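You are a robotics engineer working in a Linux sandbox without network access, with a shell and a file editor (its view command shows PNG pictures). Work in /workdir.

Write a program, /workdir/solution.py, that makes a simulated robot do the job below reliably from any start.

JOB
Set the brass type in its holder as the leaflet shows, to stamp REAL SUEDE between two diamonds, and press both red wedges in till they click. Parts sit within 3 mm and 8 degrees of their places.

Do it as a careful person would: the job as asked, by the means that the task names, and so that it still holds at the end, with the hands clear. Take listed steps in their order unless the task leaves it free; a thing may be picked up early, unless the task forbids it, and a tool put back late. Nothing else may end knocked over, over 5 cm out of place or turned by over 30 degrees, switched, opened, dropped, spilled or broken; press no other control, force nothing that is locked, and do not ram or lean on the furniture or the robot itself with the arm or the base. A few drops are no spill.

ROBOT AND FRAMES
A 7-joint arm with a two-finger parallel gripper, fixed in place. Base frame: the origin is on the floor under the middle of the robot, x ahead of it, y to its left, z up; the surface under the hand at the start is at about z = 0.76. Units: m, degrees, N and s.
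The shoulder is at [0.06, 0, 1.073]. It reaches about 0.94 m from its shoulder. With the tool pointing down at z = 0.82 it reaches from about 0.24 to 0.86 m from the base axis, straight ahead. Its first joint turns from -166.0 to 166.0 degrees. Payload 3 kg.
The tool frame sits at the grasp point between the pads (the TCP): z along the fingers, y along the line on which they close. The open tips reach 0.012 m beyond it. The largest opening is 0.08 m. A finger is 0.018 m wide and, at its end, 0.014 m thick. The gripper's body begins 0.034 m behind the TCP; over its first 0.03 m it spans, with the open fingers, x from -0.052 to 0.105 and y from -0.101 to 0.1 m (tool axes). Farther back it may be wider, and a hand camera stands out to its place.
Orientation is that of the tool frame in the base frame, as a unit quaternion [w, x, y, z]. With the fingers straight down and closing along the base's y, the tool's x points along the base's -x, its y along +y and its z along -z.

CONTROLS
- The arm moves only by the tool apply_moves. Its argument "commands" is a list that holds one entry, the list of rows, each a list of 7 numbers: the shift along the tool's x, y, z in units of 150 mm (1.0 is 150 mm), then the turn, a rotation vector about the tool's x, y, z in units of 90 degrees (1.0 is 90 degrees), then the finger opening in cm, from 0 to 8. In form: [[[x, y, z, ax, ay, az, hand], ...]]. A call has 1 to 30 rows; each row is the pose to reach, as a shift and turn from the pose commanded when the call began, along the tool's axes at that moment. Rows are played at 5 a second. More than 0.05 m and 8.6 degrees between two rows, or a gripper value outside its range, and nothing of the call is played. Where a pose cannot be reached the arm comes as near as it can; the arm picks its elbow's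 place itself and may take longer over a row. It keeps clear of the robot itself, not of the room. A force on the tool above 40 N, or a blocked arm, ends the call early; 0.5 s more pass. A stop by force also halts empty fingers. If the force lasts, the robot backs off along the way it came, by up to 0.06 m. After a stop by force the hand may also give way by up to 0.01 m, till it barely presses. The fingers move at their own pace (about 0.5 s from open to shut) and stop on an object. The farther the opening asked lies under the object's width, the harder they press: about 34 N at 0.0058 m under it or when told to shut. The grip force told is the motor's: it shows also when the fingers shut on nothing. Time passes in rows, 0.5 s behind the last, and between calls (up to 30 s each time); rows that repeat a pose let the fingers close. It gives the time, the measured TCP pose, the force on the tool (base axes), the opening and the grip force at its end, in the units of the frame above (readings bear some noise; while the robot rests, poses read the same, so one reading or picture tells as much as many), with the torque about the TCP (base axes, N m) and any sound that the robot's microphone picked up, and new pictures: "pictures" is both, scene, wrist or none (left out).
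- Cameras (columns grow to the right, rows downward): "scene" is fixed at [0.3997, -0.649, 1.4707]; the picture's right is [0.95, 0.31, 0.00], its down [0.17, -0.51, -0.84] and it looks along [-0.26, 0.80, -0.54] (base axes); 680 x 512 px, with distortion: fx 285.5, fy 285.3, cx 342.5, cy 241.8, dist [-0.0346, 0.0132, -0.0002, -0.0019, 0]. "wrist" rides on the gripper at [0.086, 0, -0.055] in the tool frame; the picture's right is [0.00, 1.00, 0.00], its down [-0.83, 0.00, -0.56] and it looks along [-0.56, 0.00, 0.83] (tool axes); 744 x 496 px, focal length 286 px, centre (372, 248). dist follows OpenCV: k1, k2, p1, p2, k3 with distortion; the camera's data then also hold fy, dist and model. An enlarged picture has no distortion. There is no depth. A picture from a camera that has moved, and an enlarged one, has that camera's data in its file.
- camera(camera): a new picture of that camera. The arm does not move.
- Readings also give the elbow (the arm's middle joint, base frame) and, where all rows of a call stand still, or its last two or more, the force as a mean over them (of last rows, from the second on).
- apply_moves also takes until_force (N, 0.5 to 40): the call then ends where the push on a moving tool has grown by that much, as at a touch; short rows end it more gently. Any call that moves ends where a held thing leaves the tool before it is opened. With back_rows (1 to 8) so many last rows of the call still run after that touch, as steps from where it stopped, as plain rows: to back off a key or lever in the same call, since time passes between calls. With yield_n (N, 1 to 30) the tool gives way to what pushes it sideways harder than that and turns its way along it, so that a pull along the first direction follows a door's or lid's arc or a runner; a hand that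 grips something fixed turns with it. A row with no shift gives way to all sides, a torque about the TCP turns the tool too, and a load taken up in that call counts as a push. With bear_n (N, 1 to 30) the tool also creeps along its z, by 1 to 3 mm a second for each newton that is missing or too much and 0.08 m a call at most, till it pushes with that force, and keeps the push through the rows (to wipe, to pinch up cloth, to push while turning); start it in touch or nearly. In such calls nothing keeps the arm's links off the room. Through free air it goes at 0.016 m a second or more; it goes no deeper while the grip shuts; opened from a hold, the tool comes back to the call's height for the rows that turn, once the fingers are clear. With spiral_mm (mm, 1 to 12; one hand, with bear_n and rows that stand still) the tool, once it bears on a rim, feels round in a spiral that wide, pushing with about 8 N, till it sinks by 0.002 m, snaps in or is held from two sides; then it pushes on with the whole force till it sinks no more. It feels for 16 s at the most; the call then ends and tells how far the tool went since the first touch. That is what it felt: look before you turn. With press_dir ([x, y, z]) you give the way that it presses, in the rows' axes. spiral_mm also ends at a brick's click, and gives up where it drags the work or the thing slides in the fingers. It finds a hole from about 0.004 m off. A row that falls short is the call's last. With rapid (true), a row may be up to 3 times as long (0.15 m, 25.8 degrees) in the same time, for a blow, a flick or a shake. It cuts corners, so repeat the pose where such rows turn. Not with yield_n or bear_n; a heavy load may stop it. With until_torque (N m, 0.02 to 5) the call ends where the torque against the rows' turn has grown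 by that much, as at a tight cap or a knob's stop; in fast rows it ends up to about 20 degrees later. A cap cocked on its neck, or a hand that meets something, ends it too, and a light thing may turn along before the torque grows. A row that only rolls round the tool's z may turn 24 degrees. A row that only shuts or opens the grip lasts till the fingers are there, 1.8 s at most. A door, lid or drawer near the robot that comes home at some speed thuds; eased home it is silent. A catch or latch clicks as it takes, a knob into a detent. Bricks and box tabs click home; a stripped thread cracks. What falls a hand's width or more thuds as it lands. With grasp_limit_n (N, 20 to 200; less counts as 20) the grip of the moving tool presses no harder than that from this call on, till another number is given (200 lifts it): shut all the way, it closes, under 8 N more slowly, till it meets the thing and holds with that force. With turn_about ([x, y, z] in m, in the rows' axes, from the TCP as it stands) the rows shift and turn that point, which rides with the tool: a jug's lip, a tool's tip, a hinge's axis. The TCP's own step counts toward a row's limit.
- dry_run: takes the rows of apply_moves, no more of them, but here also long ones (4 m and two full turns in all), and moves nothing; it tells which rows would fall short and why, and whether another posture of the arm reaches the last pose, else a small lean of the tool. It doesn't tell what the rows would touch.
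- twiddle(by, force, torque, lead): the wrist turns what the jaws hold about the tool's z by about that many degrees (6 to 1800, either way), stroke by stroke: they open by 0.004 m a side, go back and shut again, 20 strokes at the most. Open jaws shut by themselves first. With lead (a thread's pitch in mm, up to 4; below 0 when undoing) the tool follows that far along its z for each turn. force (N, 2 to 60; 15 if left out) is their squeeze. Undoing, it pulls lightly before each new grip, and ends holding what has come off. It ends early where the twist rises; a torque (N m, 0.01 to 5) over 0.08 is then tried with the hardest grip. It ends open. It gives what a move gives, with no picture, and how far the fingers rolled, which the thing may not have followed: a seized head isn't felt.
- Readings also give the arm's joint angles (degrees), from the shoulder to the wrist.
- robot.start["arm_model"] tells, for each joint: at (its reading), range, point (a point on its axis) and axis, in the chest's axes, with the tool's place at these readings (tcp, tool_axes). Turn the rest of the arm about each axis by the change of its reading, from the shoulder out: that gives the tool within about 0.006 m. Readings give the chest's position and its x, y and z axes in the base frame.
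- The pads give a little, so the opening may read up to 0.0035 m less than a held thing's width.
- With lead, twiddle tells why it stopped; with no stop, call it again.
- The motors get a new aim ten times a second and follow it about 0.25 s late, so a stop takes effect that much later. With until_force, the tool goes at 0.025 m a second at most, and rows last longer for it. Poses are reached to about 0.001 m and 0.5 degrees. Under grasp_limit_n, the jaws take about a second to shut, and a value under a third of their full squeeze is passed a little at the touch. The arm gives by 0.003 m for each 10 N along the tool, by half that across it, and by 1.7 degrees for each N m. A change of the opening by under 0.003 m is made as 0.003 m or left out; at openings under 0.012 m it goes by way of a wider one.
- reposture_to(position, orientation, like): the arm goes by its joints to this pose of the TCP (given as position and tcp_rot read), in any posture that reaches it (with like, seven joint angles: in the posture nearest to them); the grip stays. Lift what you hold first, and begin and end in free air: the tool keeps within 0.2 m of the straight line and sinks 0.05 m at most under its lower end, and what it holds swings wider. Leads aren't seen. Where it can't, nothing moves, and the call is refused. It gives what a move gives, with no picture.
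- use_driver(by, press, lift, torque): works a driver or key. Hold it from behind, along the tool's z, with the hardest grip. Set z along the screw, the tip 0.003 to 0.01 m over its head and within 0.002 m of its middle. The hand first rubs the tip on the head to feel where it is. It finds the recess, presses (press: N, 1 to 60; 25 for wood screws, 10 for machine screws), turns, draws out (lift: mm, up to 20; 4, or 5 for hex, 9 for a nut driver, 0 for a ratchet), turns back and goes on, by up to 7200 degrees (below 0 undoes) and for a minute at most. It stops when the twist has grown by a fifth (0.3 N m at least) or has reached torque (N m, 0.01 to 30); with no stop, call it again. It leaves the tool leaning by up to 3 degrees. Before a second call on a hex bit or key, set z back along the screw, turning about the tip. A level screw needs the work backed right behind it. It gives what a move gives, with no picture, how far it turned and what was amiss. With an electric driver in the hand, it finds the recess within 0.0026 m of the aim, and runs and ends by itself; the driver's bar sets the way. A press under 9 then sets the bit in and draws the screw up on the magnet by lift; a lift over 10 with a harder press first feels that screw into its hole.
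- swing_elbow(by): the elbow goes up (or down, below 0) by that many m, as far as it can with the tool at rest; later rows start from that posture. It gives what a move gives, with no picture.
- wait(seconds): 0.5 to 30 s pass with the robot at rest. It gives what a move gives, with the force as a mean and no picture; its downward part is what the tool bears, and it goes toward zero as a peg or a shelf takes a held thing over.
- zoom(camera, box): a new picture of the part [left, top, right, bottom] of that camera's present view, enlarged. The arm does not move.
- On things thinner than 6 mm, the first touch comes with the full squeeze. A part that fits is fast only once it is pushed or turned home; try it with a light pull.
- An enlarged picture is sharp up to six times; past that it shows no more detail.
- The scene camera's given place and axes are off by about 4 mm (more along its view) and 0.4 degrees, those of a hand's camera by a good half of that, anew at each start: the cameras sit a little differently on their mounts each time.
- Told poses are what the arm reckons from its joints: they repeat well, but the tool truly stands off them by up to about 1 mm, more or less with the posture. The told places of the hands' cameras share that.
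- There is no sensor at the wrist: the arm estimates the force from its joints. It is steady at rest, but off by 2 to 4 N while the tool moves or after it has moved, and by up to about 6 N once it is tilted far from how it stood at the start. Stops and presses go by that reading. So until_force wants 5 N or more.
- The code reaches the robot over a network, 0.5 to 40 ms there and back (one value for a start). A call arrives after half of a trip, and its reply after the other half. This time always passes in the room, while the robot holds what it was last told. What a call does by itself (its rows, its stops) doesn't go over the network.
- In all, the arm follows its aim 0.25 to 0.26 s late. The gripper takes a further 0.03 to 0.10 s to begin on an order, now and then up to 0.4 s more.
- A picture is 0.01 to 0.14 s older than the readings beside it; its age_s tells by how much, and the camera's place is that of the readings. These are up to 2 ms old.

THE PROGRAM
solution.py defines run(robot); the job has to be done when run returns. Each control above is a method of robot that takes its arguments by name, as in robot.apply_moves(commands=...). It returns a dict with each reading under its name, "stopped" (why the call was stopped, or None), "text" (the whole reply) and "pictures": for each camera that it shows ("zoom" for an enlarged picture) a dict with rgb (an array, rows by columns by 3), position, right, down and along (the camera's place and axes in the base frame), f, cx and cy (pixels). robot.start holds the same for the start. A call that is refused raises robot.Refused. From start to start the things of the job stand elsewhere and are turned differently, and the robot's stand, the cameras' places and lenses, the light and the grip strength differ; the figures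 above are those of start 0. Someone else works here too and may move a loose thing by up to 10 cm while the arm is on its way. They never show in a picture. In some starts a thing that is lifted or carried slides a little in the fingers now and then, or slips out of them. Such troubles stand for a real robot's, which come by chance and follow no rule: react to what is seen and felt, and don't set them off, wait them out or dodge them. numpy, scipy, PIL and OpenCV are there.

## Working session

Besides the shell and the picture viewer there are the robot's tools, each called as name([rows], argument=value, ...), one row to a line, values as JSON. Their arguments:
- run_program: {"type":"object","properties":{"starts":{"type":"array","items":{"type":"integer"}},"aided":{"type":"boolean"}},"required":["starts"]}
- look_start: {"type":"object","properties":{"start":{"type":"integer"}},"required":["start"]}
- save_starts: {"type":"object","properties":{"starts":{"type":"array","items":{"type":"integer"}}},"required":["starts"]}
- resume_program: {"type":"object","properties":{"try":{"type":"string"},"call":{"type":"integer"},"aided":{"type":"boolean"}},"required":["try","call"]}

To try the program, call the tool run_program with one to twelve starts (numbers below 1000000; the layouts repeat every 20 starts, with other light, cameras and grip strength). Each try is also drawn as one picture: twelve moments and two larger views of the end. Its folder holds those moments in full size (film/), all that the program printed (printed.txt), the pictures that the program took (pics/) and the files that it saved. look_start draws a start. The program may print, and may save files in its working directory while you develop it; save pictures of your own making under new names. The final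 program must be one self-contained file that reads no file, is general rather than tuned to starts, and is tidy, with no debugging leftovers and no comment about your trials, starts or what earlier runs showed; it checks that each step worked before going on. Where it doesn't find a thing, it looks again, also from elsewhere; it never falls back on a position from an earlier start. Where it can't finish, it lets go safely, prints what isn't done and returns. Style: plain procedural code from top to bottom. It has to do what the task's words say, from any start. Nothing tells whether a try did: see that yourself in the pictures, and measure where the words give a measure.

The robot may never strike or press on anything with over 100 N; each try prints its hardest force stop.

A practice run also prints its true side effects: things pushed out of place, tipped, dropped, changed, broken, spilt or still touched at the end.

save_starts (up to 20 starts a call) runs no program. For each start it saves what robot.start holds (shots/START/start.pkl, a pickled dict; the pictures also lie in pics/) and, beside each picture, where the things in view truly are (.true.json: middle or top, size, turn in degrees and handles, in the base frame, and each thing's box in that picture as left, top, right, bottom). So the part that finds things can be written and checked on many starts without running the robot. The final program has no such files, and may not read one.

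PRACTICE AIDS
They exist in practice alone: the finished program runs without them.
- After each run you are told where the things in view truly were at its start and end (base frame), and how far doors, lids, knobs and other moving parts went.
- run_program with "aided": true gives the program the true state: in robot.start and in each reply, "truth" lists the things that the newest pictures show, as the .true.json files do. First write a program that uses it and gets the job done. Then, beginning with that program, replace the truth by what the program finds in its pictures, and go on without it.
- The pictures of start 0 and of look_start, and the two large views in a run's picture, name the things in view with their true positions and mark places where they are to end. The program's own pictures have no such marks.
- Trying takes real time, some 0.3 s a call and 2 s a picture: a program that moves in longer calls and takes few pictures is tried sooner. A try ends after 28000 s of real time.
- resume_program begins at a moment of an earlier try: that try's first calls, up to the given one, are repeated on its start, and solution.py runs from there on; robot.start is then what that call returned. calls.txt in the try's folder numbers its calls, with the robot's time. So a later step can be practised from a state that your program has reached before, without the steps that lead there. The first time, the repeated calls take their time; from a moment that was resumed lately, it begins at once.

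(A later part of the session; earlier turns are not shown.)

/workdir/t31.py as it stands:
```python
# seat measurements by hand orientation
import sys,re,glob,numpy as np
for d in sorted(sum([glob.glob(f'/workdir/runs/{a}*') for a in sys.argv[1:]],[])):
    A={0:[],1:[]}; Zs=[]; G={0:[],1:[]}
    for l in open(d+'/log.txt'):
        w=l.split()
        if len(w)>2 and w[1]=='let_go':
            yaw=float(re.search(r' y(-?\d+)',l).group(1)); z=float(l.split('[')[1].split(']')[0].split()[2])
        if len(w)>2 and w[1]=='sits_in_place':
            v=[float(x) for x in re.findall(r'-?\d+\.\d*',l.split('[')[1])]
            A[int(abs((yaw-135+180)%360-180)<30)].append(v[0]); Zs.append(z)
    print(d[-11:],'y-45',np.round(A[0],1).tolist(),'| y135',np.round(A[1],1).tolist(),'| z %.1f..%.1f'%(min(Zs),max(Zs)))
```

```bash
cd /workdir && cp solution.py good_v4.py; python3 odd.py 028 | cut -c1-170; python3 t31.py 028; grep -h calibrate runs/028*/log.txt; grep -h -E "refit|let_go.* (3[6-9]|4[01])\.[0-9]\]|check_row" runs/028_start77/log.txt | sed 's/  */ /g' | cut -c1-90 | head -40
```

```text
## 028_start77 625.4  end 14
   [0 wedge]  69.9 refit_holder -> True 0.81 [-2.09 1.79 0.46] -45.10 
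   [0 wedge]  79.8 refit_holder -> True 0.74 [-2.23 1.94 0.52] -45.09 
   [1 diamond]  107.8 refit_holder -> True 0.74 [1.6 1.96 0.43] -45.02 
   [2 R]  132.9 refit_holder -> True 0.67 [1.82 1.96 0.25] -44.97 
   [3 E]  159.8 refit_holder -> True 0.74 [1.76 2.22 0.32] -45.03 
   [3 E]  165.1 note_reading -> stopped in row 9: TOUCH | None | F[-2.1, 0.8, 1.6] w15.2 [36.8 0. 38. ] 
   [4 A]  185.5 refit_holder -> True 0.77 [1.94 2.24 0.11] -45.01 
   [5 L]  231.3 refit_holder -> True 0.82 [-2.23 1.92 0.35] -45.05 
   [5 L]  240.8 sits_in_place -> v67 True 0.79 [-2.09 -0.19 0.15] 
   [6 spacer]  256.1 refit_holder -> True 0.74 [-1.57 1.6 0.22] -45.23 
   [6 spacer]  265.2 sits_in_place -> v72 True 0.80 [-2.23 -0.33 0.16] 
   [7 S]  283.9 refit_holder -> True 0.86 [2.07 2.17 0.31] -45.02 
   [7 S]  288.3 note_reading -> stopped in row 7: TOUCH | None | F[-1.0, 0.7, 1.3] w15.2 [-11.2 0.9 45.2] 
   [7 S]  290.6 refit_holder -> True 0.85 [2.57 2.34 0.34] -45.05 
   [7 S]  295.1 note_reading -> stopped in row 7: TOUCH | None | F[-3.5, 1.5, 4.2] w15.2 [-11.5 0.1 46. ] 
   [7 S]  297.8 refit_holder -> True 0.86 [2.73 2.15 0.36] -45.02 
   [8 U]  325.5 refit_holder -> True 0.78 [-1.79 1.66 0.38] -45.06 
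   [8 U]  334.6 sits_in_place -> v86 True 0.81 [-2.12 0.08 0.26] 
   [9 E]  349.5 refit_holder -> True 0.79 [-1.45 1.99 0.56] -44.99 
   [9 E]  354.4 note_reading -> stopped in row 9: TOUCH | None | F[-1.2, 3.1, 2.0] w15.2 [-38.3 0.7 37.9] 
   [9 E]  358.6 sits_in_place -> v91 True 0.77 [-2.26 -0.43 0.07] 
   [10 D]  374.2 refit_holder -> True 0.85 [2.73 2.09 0.54] -45.06 
   [10 D]  377.2 note_reading -> stopped in row 4: TOUCH | None | F[-1.4, 3.1, 0.5] w15.2 [-48. -0.1 59.2] 
   [10 D]  379.1 refit_holder -> True 0.81 [2.73 2.42 0.29] -45.01 
   [10 D]  385.1 note_reading -> stopped in row 9: TOUCH | None | F[0.3, 2.9, 2.1] w15.2 [-49.1 0.2 38.4] 
   [11 E]  405.2 refit_holder -> True 0.86 [2.73 2.07 0.38] -45.06 
   [11 E]  410.6 note_reading -> stopped in row 9: TOUCH | None | F[-1.0, 2.4, 2.9] w15.2 [-59.9 -0.2 37.8] 
   [12 diamond]  453.0 refit_holder -> True 0.77 [-1.39 1.72 0.53] -45.03 
   [12 diamond]  461.7 sits_in_place -> v112 False 0.89 [-3.22 -0.29 -0.04] 
   [12 diamond]  474.4 survey -> v122 n=6 wedg
   [12 diamond]  480.5 refit_holder -> True 0.84 [2.52 2.16 0.54] -45.04 
   [12 diamond]  488.9 refit_holder -> True 0.81 [3.07 2.13 0.49] -45.02 
   [13 wedge]  502.2 check_row -> [] [-0.5 -0.2 -0. 0.2 0.5 0.7 0.9 1.1 1.2 1.5 1.7 1.6 1.6] 
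   [13 wedge]  562.6 straighten_arm -> MOVED [47, -19, 6, 120, 2, 79, -2] sw 12 p0 
   [13 wedge]  580.7 refit_holder -> True 0.82 [-2.08 1.73 0.48] -45.03 
   [13 wedge]  598.7 refit_holder -> True 0.72 [-2.01 1.54 0.49] -45.08 
   [13 wedge]  621.2 survey -> v156 n=4 B[-1
   [13 wedge]  625.4 check_row -> [] [-0.4 -0.2 0. 0.3 0.5 0.8 0.8 1.1 1.3 1.5 1.8 1.7 1.7 0.5] 
    .s .s .s .s .s .m.s .s .s .s .s .s .s .m.s.s .mr.t.s
## 028_start80 580.0  end 14
   [8 U]  274.8 note_reading -> stopped in row 8: the held thing left the tool | None | F[-0.3, 0.9, -1.9] w7.3 [-96.6 -46.1 69. ] 
   [8 U]  274.8 insert -> False 
   [8 U]  286.4 survey -> v92 n=10 type
   [13 wedge]  575.9 survey -> v156 n=4 B[-1
    .s .s .s .s .s .s .s .s .s.m.t..s .s .s .s .s .m.t.s
## 028_start81 646.8  end 14
   [0 wedge]  67.2 pick -> False move [290.8 -46.1 17.5] y-17 p0 cost 1.1 open 26 w26.0 
   [0 wedge]  67.2 inspect -> v38 None 
   [0 wedge]  78.0 survey -> v60 n=18 wedge
   [6 spacer]  293.2 note_reading -> stopped in row 5: the held thing left the tool | None | F[0.7, -0.9, 0.4] w0.0 [141.1 6.5 68.8] 
   [6 spacer]  293.2 insert -> False 
   [6 spacer]  307.2 survey -> v114 n=12 spa
   [13 wedge]  513.6 check_row -> [] [-1.4 -1.8 -1.6 -1.4 -1.2 -0.7 -0.6 -0.7 -0.5 -0.3 -0.4 -0.1 0.2] 
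   [13 wedge]  553.6 note_reading -> stopped in row 5: the held thing left the tool | None | F[0.8, -0.2, -2.1] w0.0 [-158.6 -46.2 68.1] 
   [13 wedge]  553.6 pick -> False set [-158.6 -45.4 24.3] y135 p0 cost 1.1 open 26 w0.0 
   [13 wedge]  564.3 survey -> v175 n=5 wedg
   [13 wedge]  642.9 survey -> v196 n=4 B[-1
   [13 wedge]  646.8 check_row -> [] [-0.8 -1.1 -0.9 -0.6 -0.3 1.2 1.4 1.3 1.5 1.7 1.4 1.7 2. 1.8] 
    .X..m.t.s .s .s .s .s .s .s.s .s R..s .s .s .s .m.s ..t.X.t.s
028_start77 y-45 [-0.3, -2.1, -2.2, -2.1, -2.3, -3.2, 0.2] | y135 [-0.5, 0.6, 0.8, 0.0, 0.4, 0.7, 0.9, 0.5] | z 37.3..39.9
028_start80 y-45 [-0.3, -0.1, -0.2, -0.5, -0.8, -0.8, 0.5, -0.6, -0.3] | y135 [-0.7, -1.2, -0.8, -1.3, -0.8] | z 38.0..40.1
028_start81 y-45 [-1.0, -0.2, -0.7, -0.5, 0.1, -0.9] | y135 [-0.5, -0.4, -0.1, -0.5, -0.6, -0.1, -0.0, -0.4] | z 38.3..40.2
  22.3  calibrate -> [-0.29  2.6  -2.09 -0.15 -0.07  0.2 ] [395.24 438.48 767.86] -45.05 [[-1.4, 1.0, 0.0], [2.0, 1.5, 0.2]] 
  21.8  calibrate -> [-0.84  0.25 -1.43  0.06  0.04  0.  ] [467.63 369.06 768.83] -45.27 [[0.2, -0.3, 0.4], [0.1, 0.3, 0.5]] 
  23.1  calibrate -> [ 1.96 -0.93 -0.35  0.03 -0.13  0.13] [468.45 510.36 769.3 ] -45.05 [[-1.7, 0.5, 0.3], [-1.4, -0.1, -0.5]] 
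 69.9 refit_holder -> True 0.81 [-2.09 1.79 0.46] -45.10 
 76.0 let_go [77.2 0.4 39.2] y-45 p-0 F[0.8, -0.3, 1.4][52, 26, -7, 127, 6, 27, 86] sw 17 
 79.8 refit_holder -> True 0.74 [-2.23 1.94 0.52] -45.09 
 107.8 refit_holder -> True 0.74 [1.6 1.96 0.43] -45.02 
 114.3 let_go [63.1 0.2 38.3] y135 p1 F[-3.6, 6.4, 1.7][21, 29, 23, 126, -24, 29, -72] sw 
 132.9 refit_holder -> True 0.67 [1.82 1.96 0.25] -44.97 
 139.1 let_go [51.2 0.5 38.2] y135 p-0 F[-3.4, 2.7, 0.4][19, 30, 26, 126, -26, 29, -70] sw
 159.8 refit_holder -> True 0.74 [1.76 2.22 0.32] -45.03 
 185.5 refit_holder -> True 0.77 [1.94 2.24 0.11] -45.01 
 191.6 let_go [25.4 -0.1 38.2] y135 p0 F[-1.7, 2.2, 4.4][21, 30, 27, 125, -27, 30, -66] sw
 231.3 refit_holder -> True 0.82 [-2.23 1.92 0.35] -45.05 
 237.7 let_go [12.2 0.3 37.9] y-45 p0 F[-1.3, 1.3, 0.7][52, 27, 0, 126, 0, 27, 96] sw 1 p0
 256.1 refit_holder -> True 0.74 [-1.57 1.6 0.22] -45.23 
 262.3 let_go [-1.3 0.1 38.7] y-45 p-0 F[1.4, 3.3, 0.6][54, 27, -1, 126, 1, 27, 97] sw 4 p
 283.9 refit_holder -> True 0.86 [2.07 2.17 0.31] -45.02 
 290.6 refit_holder -> True 0.85 [2.57 2.34 0.34] -45.05 
 297.8 refit_holder -> True 0.86 [2.73 2.15 0.36] -45.02 
 304.5 let_go [-9.8 0.4 37.3] y135 p-0 F[-3.9, 2.3, 1.3][22, 32, 29, 124, -29, 31, -62] sw
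 325.5 refit_holder -> True 0.78 [-1.79 1.66 0.38] -45.06 
 331.6 let_go [-24.3 0.2 37.8] y-45 p-0 F[-1.1, 3.1, 5.7][57, 28, -2, 125, 1, 27, 100] sw 
 349.5 refit_holder -> True 0.79 [-1.45 1.99 0.56] -44.99 
 374.2 refit_holder -> True 0.85 [2.73 2.09 0.54] -45.06 
 379.1 refit_holder -> True 0.81 [2.73 2.42 0.29] -45.01 
 387.0 let_go [-45.7 -0.1 38.6] y136 p-0 F[-1.0, 4.4, 1.2][30, 31, 25, 123, -25, 31, -62] 
 405.2 refit_holder -> True 0.86 [2.73 2.07 0.38] -45.06 
 411.9 let_go [-58. 0.3 37.9] y136 p0 F[-2.2, 1.4, 2.2][30, 32, 26, 122, -27, 32, -59] sw 
 453.0 refit_holder -> True 0.77 [-1.39 1.72 0.53] -45.03 
 459.1 let_go [-74.1 -0. 38.5] y-45 p1 F[-1.2, 3.3, 1.3][64, 29, -4, 123, 5, 28, 102] sw 1
 480.5 refit_holder -> True 0.84 [2.52 2.16 0.54] -45.04 
 488.9 refit_holder -> True 0.81 [3.07 2.13 0.49] -45.02 
 495.5 let_go [-71.3 -0.4 38.8] y135 p-0 F[0.1, 3.1, -0.8][72, 29, -12, 123, 12, 29, -84] 
 502.2 check_row -> [] [-0.5 -0.2 -0. 0.2 0.5 0.7 0.9 1.1 1.2 1.5 1.7 1.6 1.6] 
 580.7 refit_holder -> True 0.82 [-2.08 1.73 0.48] -45.03 
 586.6 let_go [-84.4 0.8 39.9] y-45 p-0 F[2.9, -1.9, 4.4][76, 30, -15, 121, 14, 30, 97] sw
 594.3 check_row -> [] [-0.7 -0.4 -0.1 0.1 0.4 0.6 0.8 1. 1.2 1.4 1.6 1.6 1.5] 
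 598.7 refit_holder -> True 0.72 [-2.01 1.54 0.49] -45.08 
 625.4 check_row -> [] [-0.4 -0.2 0. 0.3 0.5 0.8 0.8 1.1 1.3 1.5 1.8 1.7 1.7 0.5] 
```

```bash
cd /workdir && cat build.sh && wc -l src/*.py
```

```text
#!/bin/bash
cd /workdir
if [ "$1" = final ]; then cat src/[a-y]_*.py > solution.py; else cat src/[a-z]_*.py > solution.py; fi
if [ "$1" = drop ]; then cat drop_harness.py >> solution.py; fi
python3 -c "compile(open('solution.py').read(),'s','exec')"
  258 src/a_geom.py
  101 src/b_models.py
  101 src/c_robot.py
  219 src/d_site.py
  305 src/e_pieces.py
  291 src/f_plan.py
  505 src/g_job.py
   72 src/z_debug.py
 1852 total
```

```bash
cd /workdir && cat src/a_geom.py src/b_models.py src/c_robot.py
```

```text
"""Sets brass type in its holder to stamp REAL SUEDE between two diamonds.

Lengths are in mm and angles in degrees; only the calls to the robot use its own units.
A pose is a pair (axes, origin). The holder's frame has x along the channel to the right,
y away from the handle, and its origin under the channel's middle, on the board.
"""
from functools import lru_cache
from itertools import product

import cv2
import numpy as np
from scipy import ndimage
from scipy.optimize import least_squares
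from scipy.spatial import ConvexHull
from scipy.spatial.transform import Rotation

X, Y, Z = np.eye(3)


# ---------------------------------------------------------------- geometry

def turn(axis, degrees):
    return Rotation.from_rotvec(np.asarray(axis, float) * degrees, degrees=True).as_matrix()


def turning(one, other):
    """The least turn that brings one direction onto the other."""
    return Rotation.align_vectors([other], [one])[0].as_matrix()


def wrap(degrees):
    return (degrees + 180) % 360 - 180


def heading(v):
    return float(np.degrees(np.arctan2(v[1], v[0])))


def unit(v):
    return v / np.maximum(np.linalg.norm(v, axis=-1, keepdims=True), 1e-9)


def to_world(pose, points):
    return np.asarray(points, float) @ pose[0].T + pose[1]


def to_local(pose, points):
    return (np.asarray(points, float) - pose[1]) @ pose[0]


def compose(outer, inner):
    return outer[0] @ inner[0], to_world(outer, inner[1])


def inverse(pose):
    return pose[0].T, -pose[1] @ pose[0]


def nudged(pose, step, axes=np.eye(3)):
    """The pose shifted by step[:3] and turned about its origin by step[3:], both along axes."""
    return turn(axes @ step[3:], 1) @ pose[0], pose[1] + axes @ step[:3]


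def solid(corners):
    """A convex body: its corners, face planes, and edges with the two faces that meet there."""
    corners = np.array(corners, float)
    planes = np.unique(ConvexHull(corners).equations.round(5) + 0.0, axis=0)
    on = np.abs(corners @ planes[:, :3].T + planes[:, 3]) < 0.02
    edges = [(a, b, *np.flatnonzero(on[a] & on[b])[:2]) for a in range(len(corners))
             for b in range(a) if (on[a] & on[b]).sum() >= 2]
    return {"corners": corners, "planes": planes, "edges": np.array(edges)}


def box(xs, ys, zs):
    return solid([(x, y, z) for x in xs for y in ys for z in zs])


def tapered(wide, deep, high, foot_high, foot_in):
    """A block about its middle, drawn in on all sides at its foot."""
    rings = ((high / 2, 0), (foot_high - high / 2, 0), (-high / 2, foot_in))
    return solid([(i * (wide / 2 - d), j * (deep / 2 - d), z)
                  for z, d in rings for i in (-1, 1) for j in (-1, 1)])


def wire(ends):
    """Bare edges, each from one of the points to the next, that hide nothing."""
    return {"corners": np.array(ends, float), "planes": np.array([[0, 0, 0, 1.0]]),
            "edges": np.array([(k, k + 1, 0, 0) for k in range(0, len(ends), 2)])}


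def placed(body, pose):
    normals = body["planes"][:, :3] @ pose[0].T
    planes = np.c_[normals, body["planes"][:, 3] - normals @ pose[1]]
    return {"corners": to_world(pose, body["corners"]), "planes": planes, "edges": body["edges"]}


def clearance(body, points):
    """How far each point is outside the body, at least; below 0 inside."""
    return (points @ body["planes"][:, :3].T + body["planes"][:, 3]).max(-1)


def hidden(bodies, eye, points):
    """Which points lie behind one of the bodies as seen from the eye."""
    out = np.zeros(len(points), bool)
    for body in bodies:
        start = body["planes"][:, :3] @ eye + body["planes"][:, 3] + 0.03
        rate = (points - eye) @ body["planes"][:, :3].T
        at = -start / np.where(np.abs(rate) < 1e-9, 1e-9, rate)
        enter = np.where(rate < 0, at, 0).max(1)
        leave = np.where(rate >= 0, at, 1).min(1)
        out |= enter < np.minimum(leave, 1)
    return out


# ---------------------------------------------------------------- pictures

def make_view(picture, mount=np.zeros(6)):
    """A picture with its camera's pose, corrected by the measured error of the camera's mount."""
    axes = Rotation.from_matrix(np.c_[picture["right"], picture["down"], picture["along"]]).as_matrix()
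    told = axes, np.array(picture["position"], float) * 1000
    image = cv2.GaussianBlur(np.asarray(picture["rgb"], np.float32), (0, 0), 0.8)
    return {"told": told, "pose": nudged(told, mount, axes), "image": image, "f": picture["f"],
            "centre": np.array([picture["cx"], picture["cy"]]) - 0.5}


def shrunk(view, factor):
    """The same view with fewer pixels, if the factor is under 1."""
    factor = min(factor, 1.0)
    image = cv2.resize(view["image"], None, fx=factor, fy=factor, interpolation=cv2.INTER_AREA)
    return dict(view, image=image, f=view["f"] * factor, centre=(view["centre"] + 0.5) * factor - 0.5)


def project(view, points):
    local = to_local(view["pose"], points)
    return view["centre"] + view["f"] * local[..., :2] / np.maximum(local[..., 2:], 1)


def on_level(view, pixels, z):
    """Where the rays through these pixels meet the level z."""
    flat = (np.asarray(pixels, float) - view["centre"]) / view["f"]
    rays = np.concatenate([flat, np.ones_like(flat[..., :1])], -1) @ view["pose"][0].T
    eye = view["pose"][1]
    return eye + rays * (z - eye[2]) / np.minimum(rays[..., 2:], -1e-3)


def in_picture(view, pixels, margin=0):
    size = np.array(view["image"].shape[1::-1])
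    return ((pixels >= margin) & (pixels <= size - 1 - margin)).all(-1)


def pixels_per_mm(view, point):
    return view["f"] / max(to_local(view["pose"], point)[2], 1)


def sample(image, pixels):
    flat = np.asarray(pixels, np.float32).reshape(pixels.shape[0], -1, 2)
    values = cv2.remap(image, flat, None, cv2.INTER_LINEAR, borderMode=cv2.BORDER_REPLICATE)
    return values.reshape(pixels.shape[:-1] + image.shape[2:])


def plane_grid(pose, xs, ys, z=0.0):
    return to_world(pose, np.stack([*np.meshgrid(xs, ys), np.full((len(ys), len(xs)), z)], -1))


# ---------------------------------------------------------------- fitting bodies to edges

def edge_samples(view, bodies, pose, screens, spacing):
    """Points on the visible edges of the bodies and the edges' directions, in the bodies' frame."""
    eye = to_local(pose, view["pose"][1])
    points, tangents = [np.zeros((0, 3))], [np.zeros((0, 3))]
    for body in bodies:
        facing = body["planes"][:, :3] @ eye + body["planes"][:, 3] > 0
        for a, b, left, right in body["edges"]:
            if facing[left] or facing[right]:
                ends = body["corners"][[a, b]]
                length = np.linalg.norm(np.diff(project(view, to_world(pose, ends)), axis=0))
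                count = int(min(length / spacing, 600))
                points.append(ends[0] + np.outer((np.arange(count) + 0.5) / max(count, 1), ends[1] - ends[0]))
                tangents.append(np.tile(unit(ends[1] - ends[0]), (count, 1)))
    points, tangents = np.vstack(points), np.vstack(tangents)
    world = to_world(pose, points)
    seen = in_picture(view, project(view, world), 4) & ~hidden(bodies, eye, points)
    seen &= ~hidden(screens, view["pose"][1], world)
    return points[seen], tangents[seen]


def edge_profiles(view, points, tangents, reach):
    """The contrast across each edge point, up to reach pixels either side, and its peaks."""
    pixels = project(view, points)
    along = unit(project(view, points + 0.1 * tangents) - pixels)
    normals = along[:, ::-1] * [1, -1]
    across = np.arange(-reach - 2, reach + 3)
    grid = (pixels[:, None, None] + across[:, None, None] * normals[:, None, None]
            + np.arange(-2, 3)[:, None] * along[:, None, None])
    colour = sample(view["image"], grid).mean(2)
    slope = np.linalg.norm(colour[:, 2:] - colour[:, :-2], axis=-1)
    before, here, after = slope[:, :-2], slope[:, 1:-1], slope[:, 2:]
    contrast = here / (colour[:, 2:-2].mean(-1) + 40)
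    strength = np.where((here >= before) & (here > after), contrast ** 2 / (contrast ** 2 + 0.07 ** 2), 0)
    offset = across[2:-2] + np.clip(0.5 * (after - before) / np.maximum(2 * here - before - after, 1e-6), -1, 1)
    return pixels, normals, offset, strength


def fit(views, bodies, pose, spread, search=None, screens=(), axes=np.eye(3), spacing=7):
    """Moves the bodies till their edges lie on the pictures' edges.

    spread tells how far the pose may be off in each of its six freedoms (along axes); search lists
    steps that are tried first. Returns the pose, the share of edge that was found, and the matches.
    """
    spread = np.maximum(np.array(spread, float), 1e-3)
    moved = np.zeros(6)
    share, matches = 0.0, []
    for steps in ([search] if search is not None else []) + [None, None]:
        rows = []
        for view in views:
            points, tangents = edge_samples(view, bodies, pose, screens, spacing)
            if len(points) < 6:
                continue
            world = to_world(pose, points)
            pixels, normals = edge_profiles(view, world, tangents @ pose[0].T, 0)[:2]
            slopes = np.stack([((project(view, to_world(nudged(pose, 0.01 * d, axes), points)) - pixels)
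                                * normals).sum(1) * 100 for d in np.eye(6)], 1)
            rows.append((view, points, world, tangents @ pose[0].T, slopes))
        if not rows:
            return pose, 0.0, []
        slopes = np.vstack([row[4] for row in rows])
        shifts = np.zeros((1, len(slopes))) if steps is None else steps @ slopes.T
        reach = int(min(np.abs(shifts).max(), 150)) + 6
        pixels, normals, offset, strength = (np.vstack(part) for part in zip(
            *[edge_profiles(view, world, tangents, reach) for view, _, world, tangents, _ in rows]))
        every = np.arange(len(slopes))
        step, gate = np.zeros(6), 1.5
        if steps is not None:
            grain = [np.diff(np.unique(column)).min() if np.ptp(column) else 0 for column in steps.T]
            gate = max(1.5, 0.4 * np.median(np.linalg.norm(slopes * grain, axis=1)))
            wide = np.arange(-int(2 * gate), int(2 * gate) + 1)
            soft = np.max([ndimage.shift(strength, (0, k), order=0) * np.exp(-0.5 * (k / gate) ** 2)
                           for k in wide], 0)
            index = np.clip(np.rint(shifts).astype(int) + reach, 0, 2 * reach)
            step = steps[soft[every, index].sum(1).argmax()].copy()
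        for gate in (gate * 1.3, gate, 1.2, 1.0, 1.0):
            weight = strength * np.exp(-0.5 * ((offset - (slopes @ step)[:, None]) / gate) ** 2)
            best = weight.argmax(1)
            weight, found = weight[every, best], offset[every, best]
            step = np.linalg.solve(slopes.T @ (slopes * weight[:, None]) + np.diag(spread ** -2.0),
                                   slopes.T @ (weight * found) - moved / spread ** 2)
        pose, moved, share = nudged(pose, step, axes), moved + step, float(weight.mean())
        cuts = np.cumsum([len(row[1]) for row in rows])[:-1]
        matches = list(zip([row[0] for row in rows], [row[1] for row in rows],
                           np.split(pixels + found[:, None] * normals, cuts),
                           np.split(normals, cuts), np.split(weight, cuts)))
    return pose, share, matches


def lattice(*ranges):
    """All steps that combine the six given (limit, count of steps to either side); 0 fixes a freedom."""
    values = [np.linspace(-r[0], r[0], 2 * r[1] + 1) if r else [0.0] for r in ranges]
    return np.stack(np.meshgrid(*values), -1).reshape(-1, 6)


# ---------------------------------------------------------------- shapes of the things and of the hand

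BOARD_HALF, BOARD_THICK = (310.0, 105.0), 9.0
HOLDER_HALF, HOLDER_TOP, FLOOR = (105.0, 29.9), 24.0, 14.0
CHANNEL_HALF, CHAMFER = (89.6, 8.33), 1.2
HOLDER = [box((-CHANNEL_HALF[0], CHANNEL_HALF[0]), (-CHANNEL_HALF[1], CHANNEL_HALF[1]), (0, FLOOR))]
for side in (-1, 1):
    walls = [((outer, 0), (outer, HOLDER_TOP), (inner + CHAMFER, HOLDER_TOP), (inner, HOLDER_TOP - CHAMFER), (inner, 0))
             for outer, inner in zip(HOLDER_HALF, CHANNEL_HALF)]
    HOLDER.append(solid([(side * x, y * CHANNEL_HALF[1], z) for y in (-1, 1) for x, z in walls[0]]))
    HOLDER.append(solid([(x * HOLDER_HALF[0], side * y, z) for x in (-1, 1) for y, z in walls[1]]))
HOLDER_BLOCK = box((-HOLDER_HALF[0], HOLDER_HALF[0]), (-HOLDER_HALF[1], HOLDER_HALF[1]), (0, HOLDER_TOP))
HANDLE = box((-8, 8), (-113, -HOLDER_HALF[1]), (3, 21))
BOARD = box((-BOARD_HALF[0], BOARD_HALF[0]), (-BOARD_HALF[1], BOARD_HALF[1]), (-BOARD_THICK, 0))

BENCH = box((-900, 900), (-900, 900), (-60, -BOARD_THICK))
LEAFLET_WIDE, LEAFLET_DEEP, LEAFLET_HIGH = 420.0, 196.0, 265.0

# Outlines of the mirrored letters as seen from above, in tenths of a mm; a bar begins a hole.
GLYPHS = {
    "diamond": "0,55 -40,0 0,-55 40,0",
    "A": "-6,60 -48,-60 -30,-60 -18,-27 18,-27 30,-60 48,-60 6,60 | 0,25 10,-7 -10,-7",
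    "B": "-25,50 -34,40 -36,26 -31,12 -22,4 -38,-5 -45,-15 -48,-28 -45,-40 -37,-50 -21,-58 -3,-60 48,-60 48,60 "
         "6,60 -12,57 | -21,-20 -9,-11 23,-9 23,-39 -10,-39 -21,-31 | -8,35 0,39 23,40 23,11 4,11 -5,14 -11,26",
    "D": "48,60 7,60 -18,55 -35,40 -45,21 -48,0 -45,-21 -35,-40 -18,-55 7,-60 48,-60 | "
         "29,39 8,39 -5,36 -17,29 -25,16 -28,0 -25,-16 -17,-29 -5,-36 8,-39 29,-39",
    "E": "-46,60 -46,39 19,39 19,10 -44,10 -44,-10 19,-10 19,-40 -48,-40 -48,-60 48,-60 48,60",
    "F": "-48,60 -48,40 16,40 16,13 -48,13 -48,-7 16,-7 16,-60 48,-60 48,60",
    "L": "48,60 19,60 19,-40 -48,-40 -48,-60 48,-60",
    "O": "0,60 -19,56 -35,43 -45,23 -48,0 -45,-23 -35,-43 -19,-56 0,-60 19,-56 35,-43 45,-23 48,0 45,23 35,43 "
         "19,56 | 0,40 13,37 25,24 31,0 25,-24 13,-37 0,-40 -13,-37 -25,-24 -31,0 -25,24 -13,37",
    "P": "-36,49 -45,38 -48,23 -45,10 -35,-1 -18,-9 21,-11 21,-60 48,-60 48,60 -1,60 -20,57 | "
         "21,39 21,9 -7,10 -19,19 -20,29 -13,37 -2,39",
    "R": "48,60 0,59 -13,50 -21,39 -24,23 -18,6 -8,-4 -18,-15 -48,-60 -22,-60 2,-23 10,-15 26,-11 26,-60 48,-60 | "
         "3,36 11,40 26,40 26,10 9,11 1,16 -2,27",
    "S": "-41,51 -41,26 -21,37 -3,40 14,37 19,29 9,18 -37,-5 -48,-26 -44,-41 -33,-52 -20,-58 -2,-60 24,-58 46,-49 "
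         "46,-21 31,-32 12,-40 -9,-39 -20,-30 -10,-16 36,7 48,27 44,41 33,51 14,59 -14,59",
    "U": "-48,60 -48,-14 -45,-32 -35,-47 -19,-57 0,-60 19,-57 35,-47 45,-32 48,-14 48,60 28,60 28,-16 25,-28 "
         "15,-37 0,-40 -15,-37 -25,-28 -28,-16 -28,60"}
OUTLINES = {name: [np.array([point.split(",") for point in loop.split()], float) / 10 for loop in text.split("|")]
            for name, text in GLYPHS.items()}
FACE, RELIEF = 12.2, 1.15

# A piece's frame is at its middle, z toward its face; "type" is a piece of type that has not been read.
SIZES = {"spacer": np.array([12, 16, 19.0]), "wedge": np.array([16, 16, 20.4]), "type": np.array([12, 16, 22.0])}
SHAPES = {"spacer": [tapered(*SIZES["spacer"], 1.5, 1.0)], "wedge": [tapered(*SIZES["wedge"], 7.0, 2.0)],
          "type": [tapered(*SIZES["type"], 1.5, 1.0), box((-5.7, 5.7), (-7.7, 7.7), (10.99, 11.06))]}
for name, loops in OUTLINES.items():
    SIZES[name] = SIZES["type"]
    SHAPES[name] = SHAPES["type"] + [wire([(*end, FACE) for loop in loops
                                           for k in range(len(loop)) for end in (loop[k - 1], loop[k])])]

BOXES = {name: box((-wide / 2, wide / 2), (-deep / 2, deep / 2),
                   (-high / 2, high / 2 if name in ("spacer", "wedge") else FACE))
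         for name, (wide, deep, high) in SIZES.items()}
BOXES["any"] = box((-11, 11), (-12, 12), (-17, 17))
ALIKE = {"diamond": (0, 180), "spacer": (0, 180), "wedge": (0, 90, 180, 270)}

# The row from right to left as the leaflet has it, and the middle of each piece's place in the holder.
ROW = ["wedge", "diamond"] + ["spacer" if letter == " " else letter for letter in "REAL SUEDE"] + ["diamond", "wedge"]
PITCHES = np.array([SIZES[name][0] + (0.4 if name == "wedge" else 0.2) for name in ROW])
SLOTS = [np.array([x, 0, FLOOR + SIZES[name][2] / 2])
         for name, x in zip(ROW, PITCHES.sum() / 2 - PITCHES.cumsum() + PITCHES / 2)]

TIP, PAD_HALF = 12.0, 9.1
CAMERA = (Rotation.from_matrix([[0, -0.8269, -0.5624], [1, 0, 0], [0, -0.5624, 0.8269]]).as_matrix(),
          np.array([85.7, 0.0, -54.9]))


def pad_outline(opening):
    """The edges of the two black pads that the hand's camera sees, in the tool's frame."""
    lines = [(9.0, 9.35, -4.4), (9.0, 9.35, 8.9), (7.5, 1.5, 10.95), (7.5, 9.0, 10.95), (-8.5, 1.0, -5.4),
             (-8.5, 7.5, -5.4), (9.0, 2.0, -5.4), (9.0, 8.0, -5.4), (-7.5, 8.15, -5.4), (8.0, 8.15, -5.4)]
    return wire([(x, side * (opening / 2 + y), z) for side in (-1, 1) for x, y, z in lines])


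@lru_cache(maxsize=None)
def finger_bodies(opening):
    """Both fingers as convex bodies in the tool's frame."""
    sections = (((0, -5.5), (14.5, -5.5), (0, TIP), (14.5, TIP)),
                ((7, -5.5), (15.5, -5.5), (18, -22), (26.5, -22)),
                ((11.5, -22), (26.5, -22), (11.5, -35), (26.5, -35)))
    return [solid([(x, side * (opening / 2 + y), z) for x in (-half, half) for y, z in section])
            for side in (-1, 1) for section, half in zip(sections, (PAD_HALF, 10.5, 10.5))]


JAW = box((-PAD_HALF, PAD_HALF), (-11, 11), (-5.5, TIP))
PALM = solid([(x, y, z) for y in (-103, 103) for half, z in ((20, -33.5), (32, -102)) for x in (-half, half)])
HAND = [PALM, box((-53, -28), (-22, 22), (-82, -41)),
        solid([(x, y, z) for y in (-14, 14) for x, z in ((92, -46), (109, -68), (88, -83), (72, -61))]),
        solid([(x, y, z) for y in (-6, 6) for x, z in ((78, -66), (82, -76), (25, -88), (25, -100))]),
        box((-38, 38), (-103, 103), (-150, -100))]
HAND_POINTS = np.vstack([np.linspace(body["corners"][a], body["corners"][b], 12) for body in HAND
                         for a in range(len(body["corners"])) for b in range(a)])

SHOULDER = np.array([60, 0, 1073.0])
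UPPER_ARM, FOREARM, ARM_LENGTH = 327.0, 440.0, 712.0
KNUCKLE, WRIST_OFFSET = 210.0, 88.0
WRIST_MIDDLE, WRIST_PLAY = 45.0, 155.0


# ---------------------------------------------------------------- the arm and its camera

class GiveUp(Exception):
    """The job cannot be carried on."""


def tool_axes(yaw, pitch=0.0):
    """Fingers down, the camera looking along yaw; a pitch above 0 raises the camera's side."""
    return turn(Z, yaw) @ np.diag([-1.0, 1.0, -1.0]) @ turn(Y, pitch)


def note_reading(job, reading, loaded=False):
    """Keeps a reading. Rows count from the last aim, which is taken anew where the tool is off it."""
    w, x, y, z = reading["tcp_rot"]
    axes = Rotation.from_quat([x, y, z, w]).as_matrix()
    job["tool"] = axes, np.array(reading["position"], float) * 1000
    job["width"] = reading["width"] * 1000
    job["reading"] = reading
    off_axes, off_place = compose(inverse(job["aim"]), job["tool"])
    astray = np.linalg.norm(off_place) > 1.2 or Rotation.from_matrix(off_axes).magnitude() > np.radians(0.7)
    if reading["stopped"] or (astray and not loaded):
        job["aim"] = job["tool"]
        job["yaw"] += wrap(heading(axes[:, 1]) - 90 - job["yaw"])
        job["pitch"] = float(np.degrees(np.arctan2(axes[2, 0], -axes[2, 2])))


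def stance(job):
    """Where the tool is aimed: (position, yaw, pitch)."""
    return job["aim"][1], job["yaw"], job["pitch"]


def pose_of(stop):
    return tool_axes(stop[1], stop[2]), np.asarray(stop[0], float)


def between(start, stop, pace):
    """Evenly spaced stances after start, up to stop, at most pace mm and 7.5 degrees apart."""
    first, last = np.r_[start], np.r_[stop]
    count = int(max(np.linalg.norm((last - first)[:3]) / pace, np.linalg.norm((last - first)[3:]) / 7.5)) + 1
    return [(row[:3], row[3], row[4]) for row in np.linspace(first, last, count + 1)[1:]]


def rows_to(job, path):
    back = inverse(job["aim"])
    return [[*(shift / 150).tolist(), *(Rotation.from_matrix(axes).as_rotvec(degrees=True) / 90).tolist(),
             job["opening"] / 10] for axes, shift in (compose(back, pose_of(stop)) for stop in path)]


def follow(job, stops, pace=30, loaded=False, **options):
    """Takes the tool through the stances, pausing at each. Tells whether nothing stopped it."""
    path = []
    for start, stop in zip([stance(job)] + stops, stops):
        path += path[-1:] + between(start, stop, pace)
    for first in range(0, len(path), 30):
        part = path[first:first + 30]
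        reading = job["robot"].apply_moves(commands=[rows_to(job, part)], **options)
        job["aim"], (job["yaw"], job["pitch"]) = pose_of(part[-1]), part[-1][1:]
        note_reading(job, reading, loaded or first + 30 < len(path))
        if reading["stopped"]:
            return False
    return True


def go(job, position, yaw=None, pitch=None, **options):
    stop = position, job["yaw"] if yaw is None else yaw, job["pitch"] if pitch is None else pitch
    return follow(job, [stop], **options)


def set_fingers(job, opening, rows=3, loaded=False, **options):
    job["opening"] = opening
    reading = job["robot"].apply_moves(commands=[rows_to(job, [stance(job)] * rows)], **options)
    note_reading(job, reading, loaded)


def look(job, points=None, margin=0.0):
    """A picture from the hand: the whole view, or enlarged so that it just holds the points."""
    if points is not None:
        lens = job["lens"]
        eye = compose(job["tool"], CAMERA)
        wide = dict(lens, pose=nudged(eye, job["mount"], eye[0]))
        size = np.array(lens["image"].shape[1::-1], float)
        pixels = np.clip(project(wide, points) + 0.5, 0, size)
        span = np.ptp(pixels, axis=0) + 2 * margin * pixels_per_mm(wide, np.mean(points, 0))
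        half = size / 2 * max((span / size).max(), 1 / 6)
        if half[0] < 0.48 * size[0]:
            middle = np.clip((pixels.min(0) + pixels.max(0)) / 2, half, size - half)
            reply = job["robot"].zoom(camera="wrist", box=np.r_[middle - half, middle + half].round(2).tolist())
            return make_view(reply["pictures"]["zoom"], job["mount"])
    return make_view(job["robot"].camera(camera="wrist")["pictures"]["wrist"], job["mount"])


def tool_in(view):
    """The tool's pose when this picture was taken."""
    return compose(view["told"], inverse(CAMERA))


def screens_in(job, view):
    """The parts of the hand that hide things in this picture."""
    return [placed(body, tool_in(view)) for body in finger_bodies(round(job["width"], 1)) + [PALM]]
```

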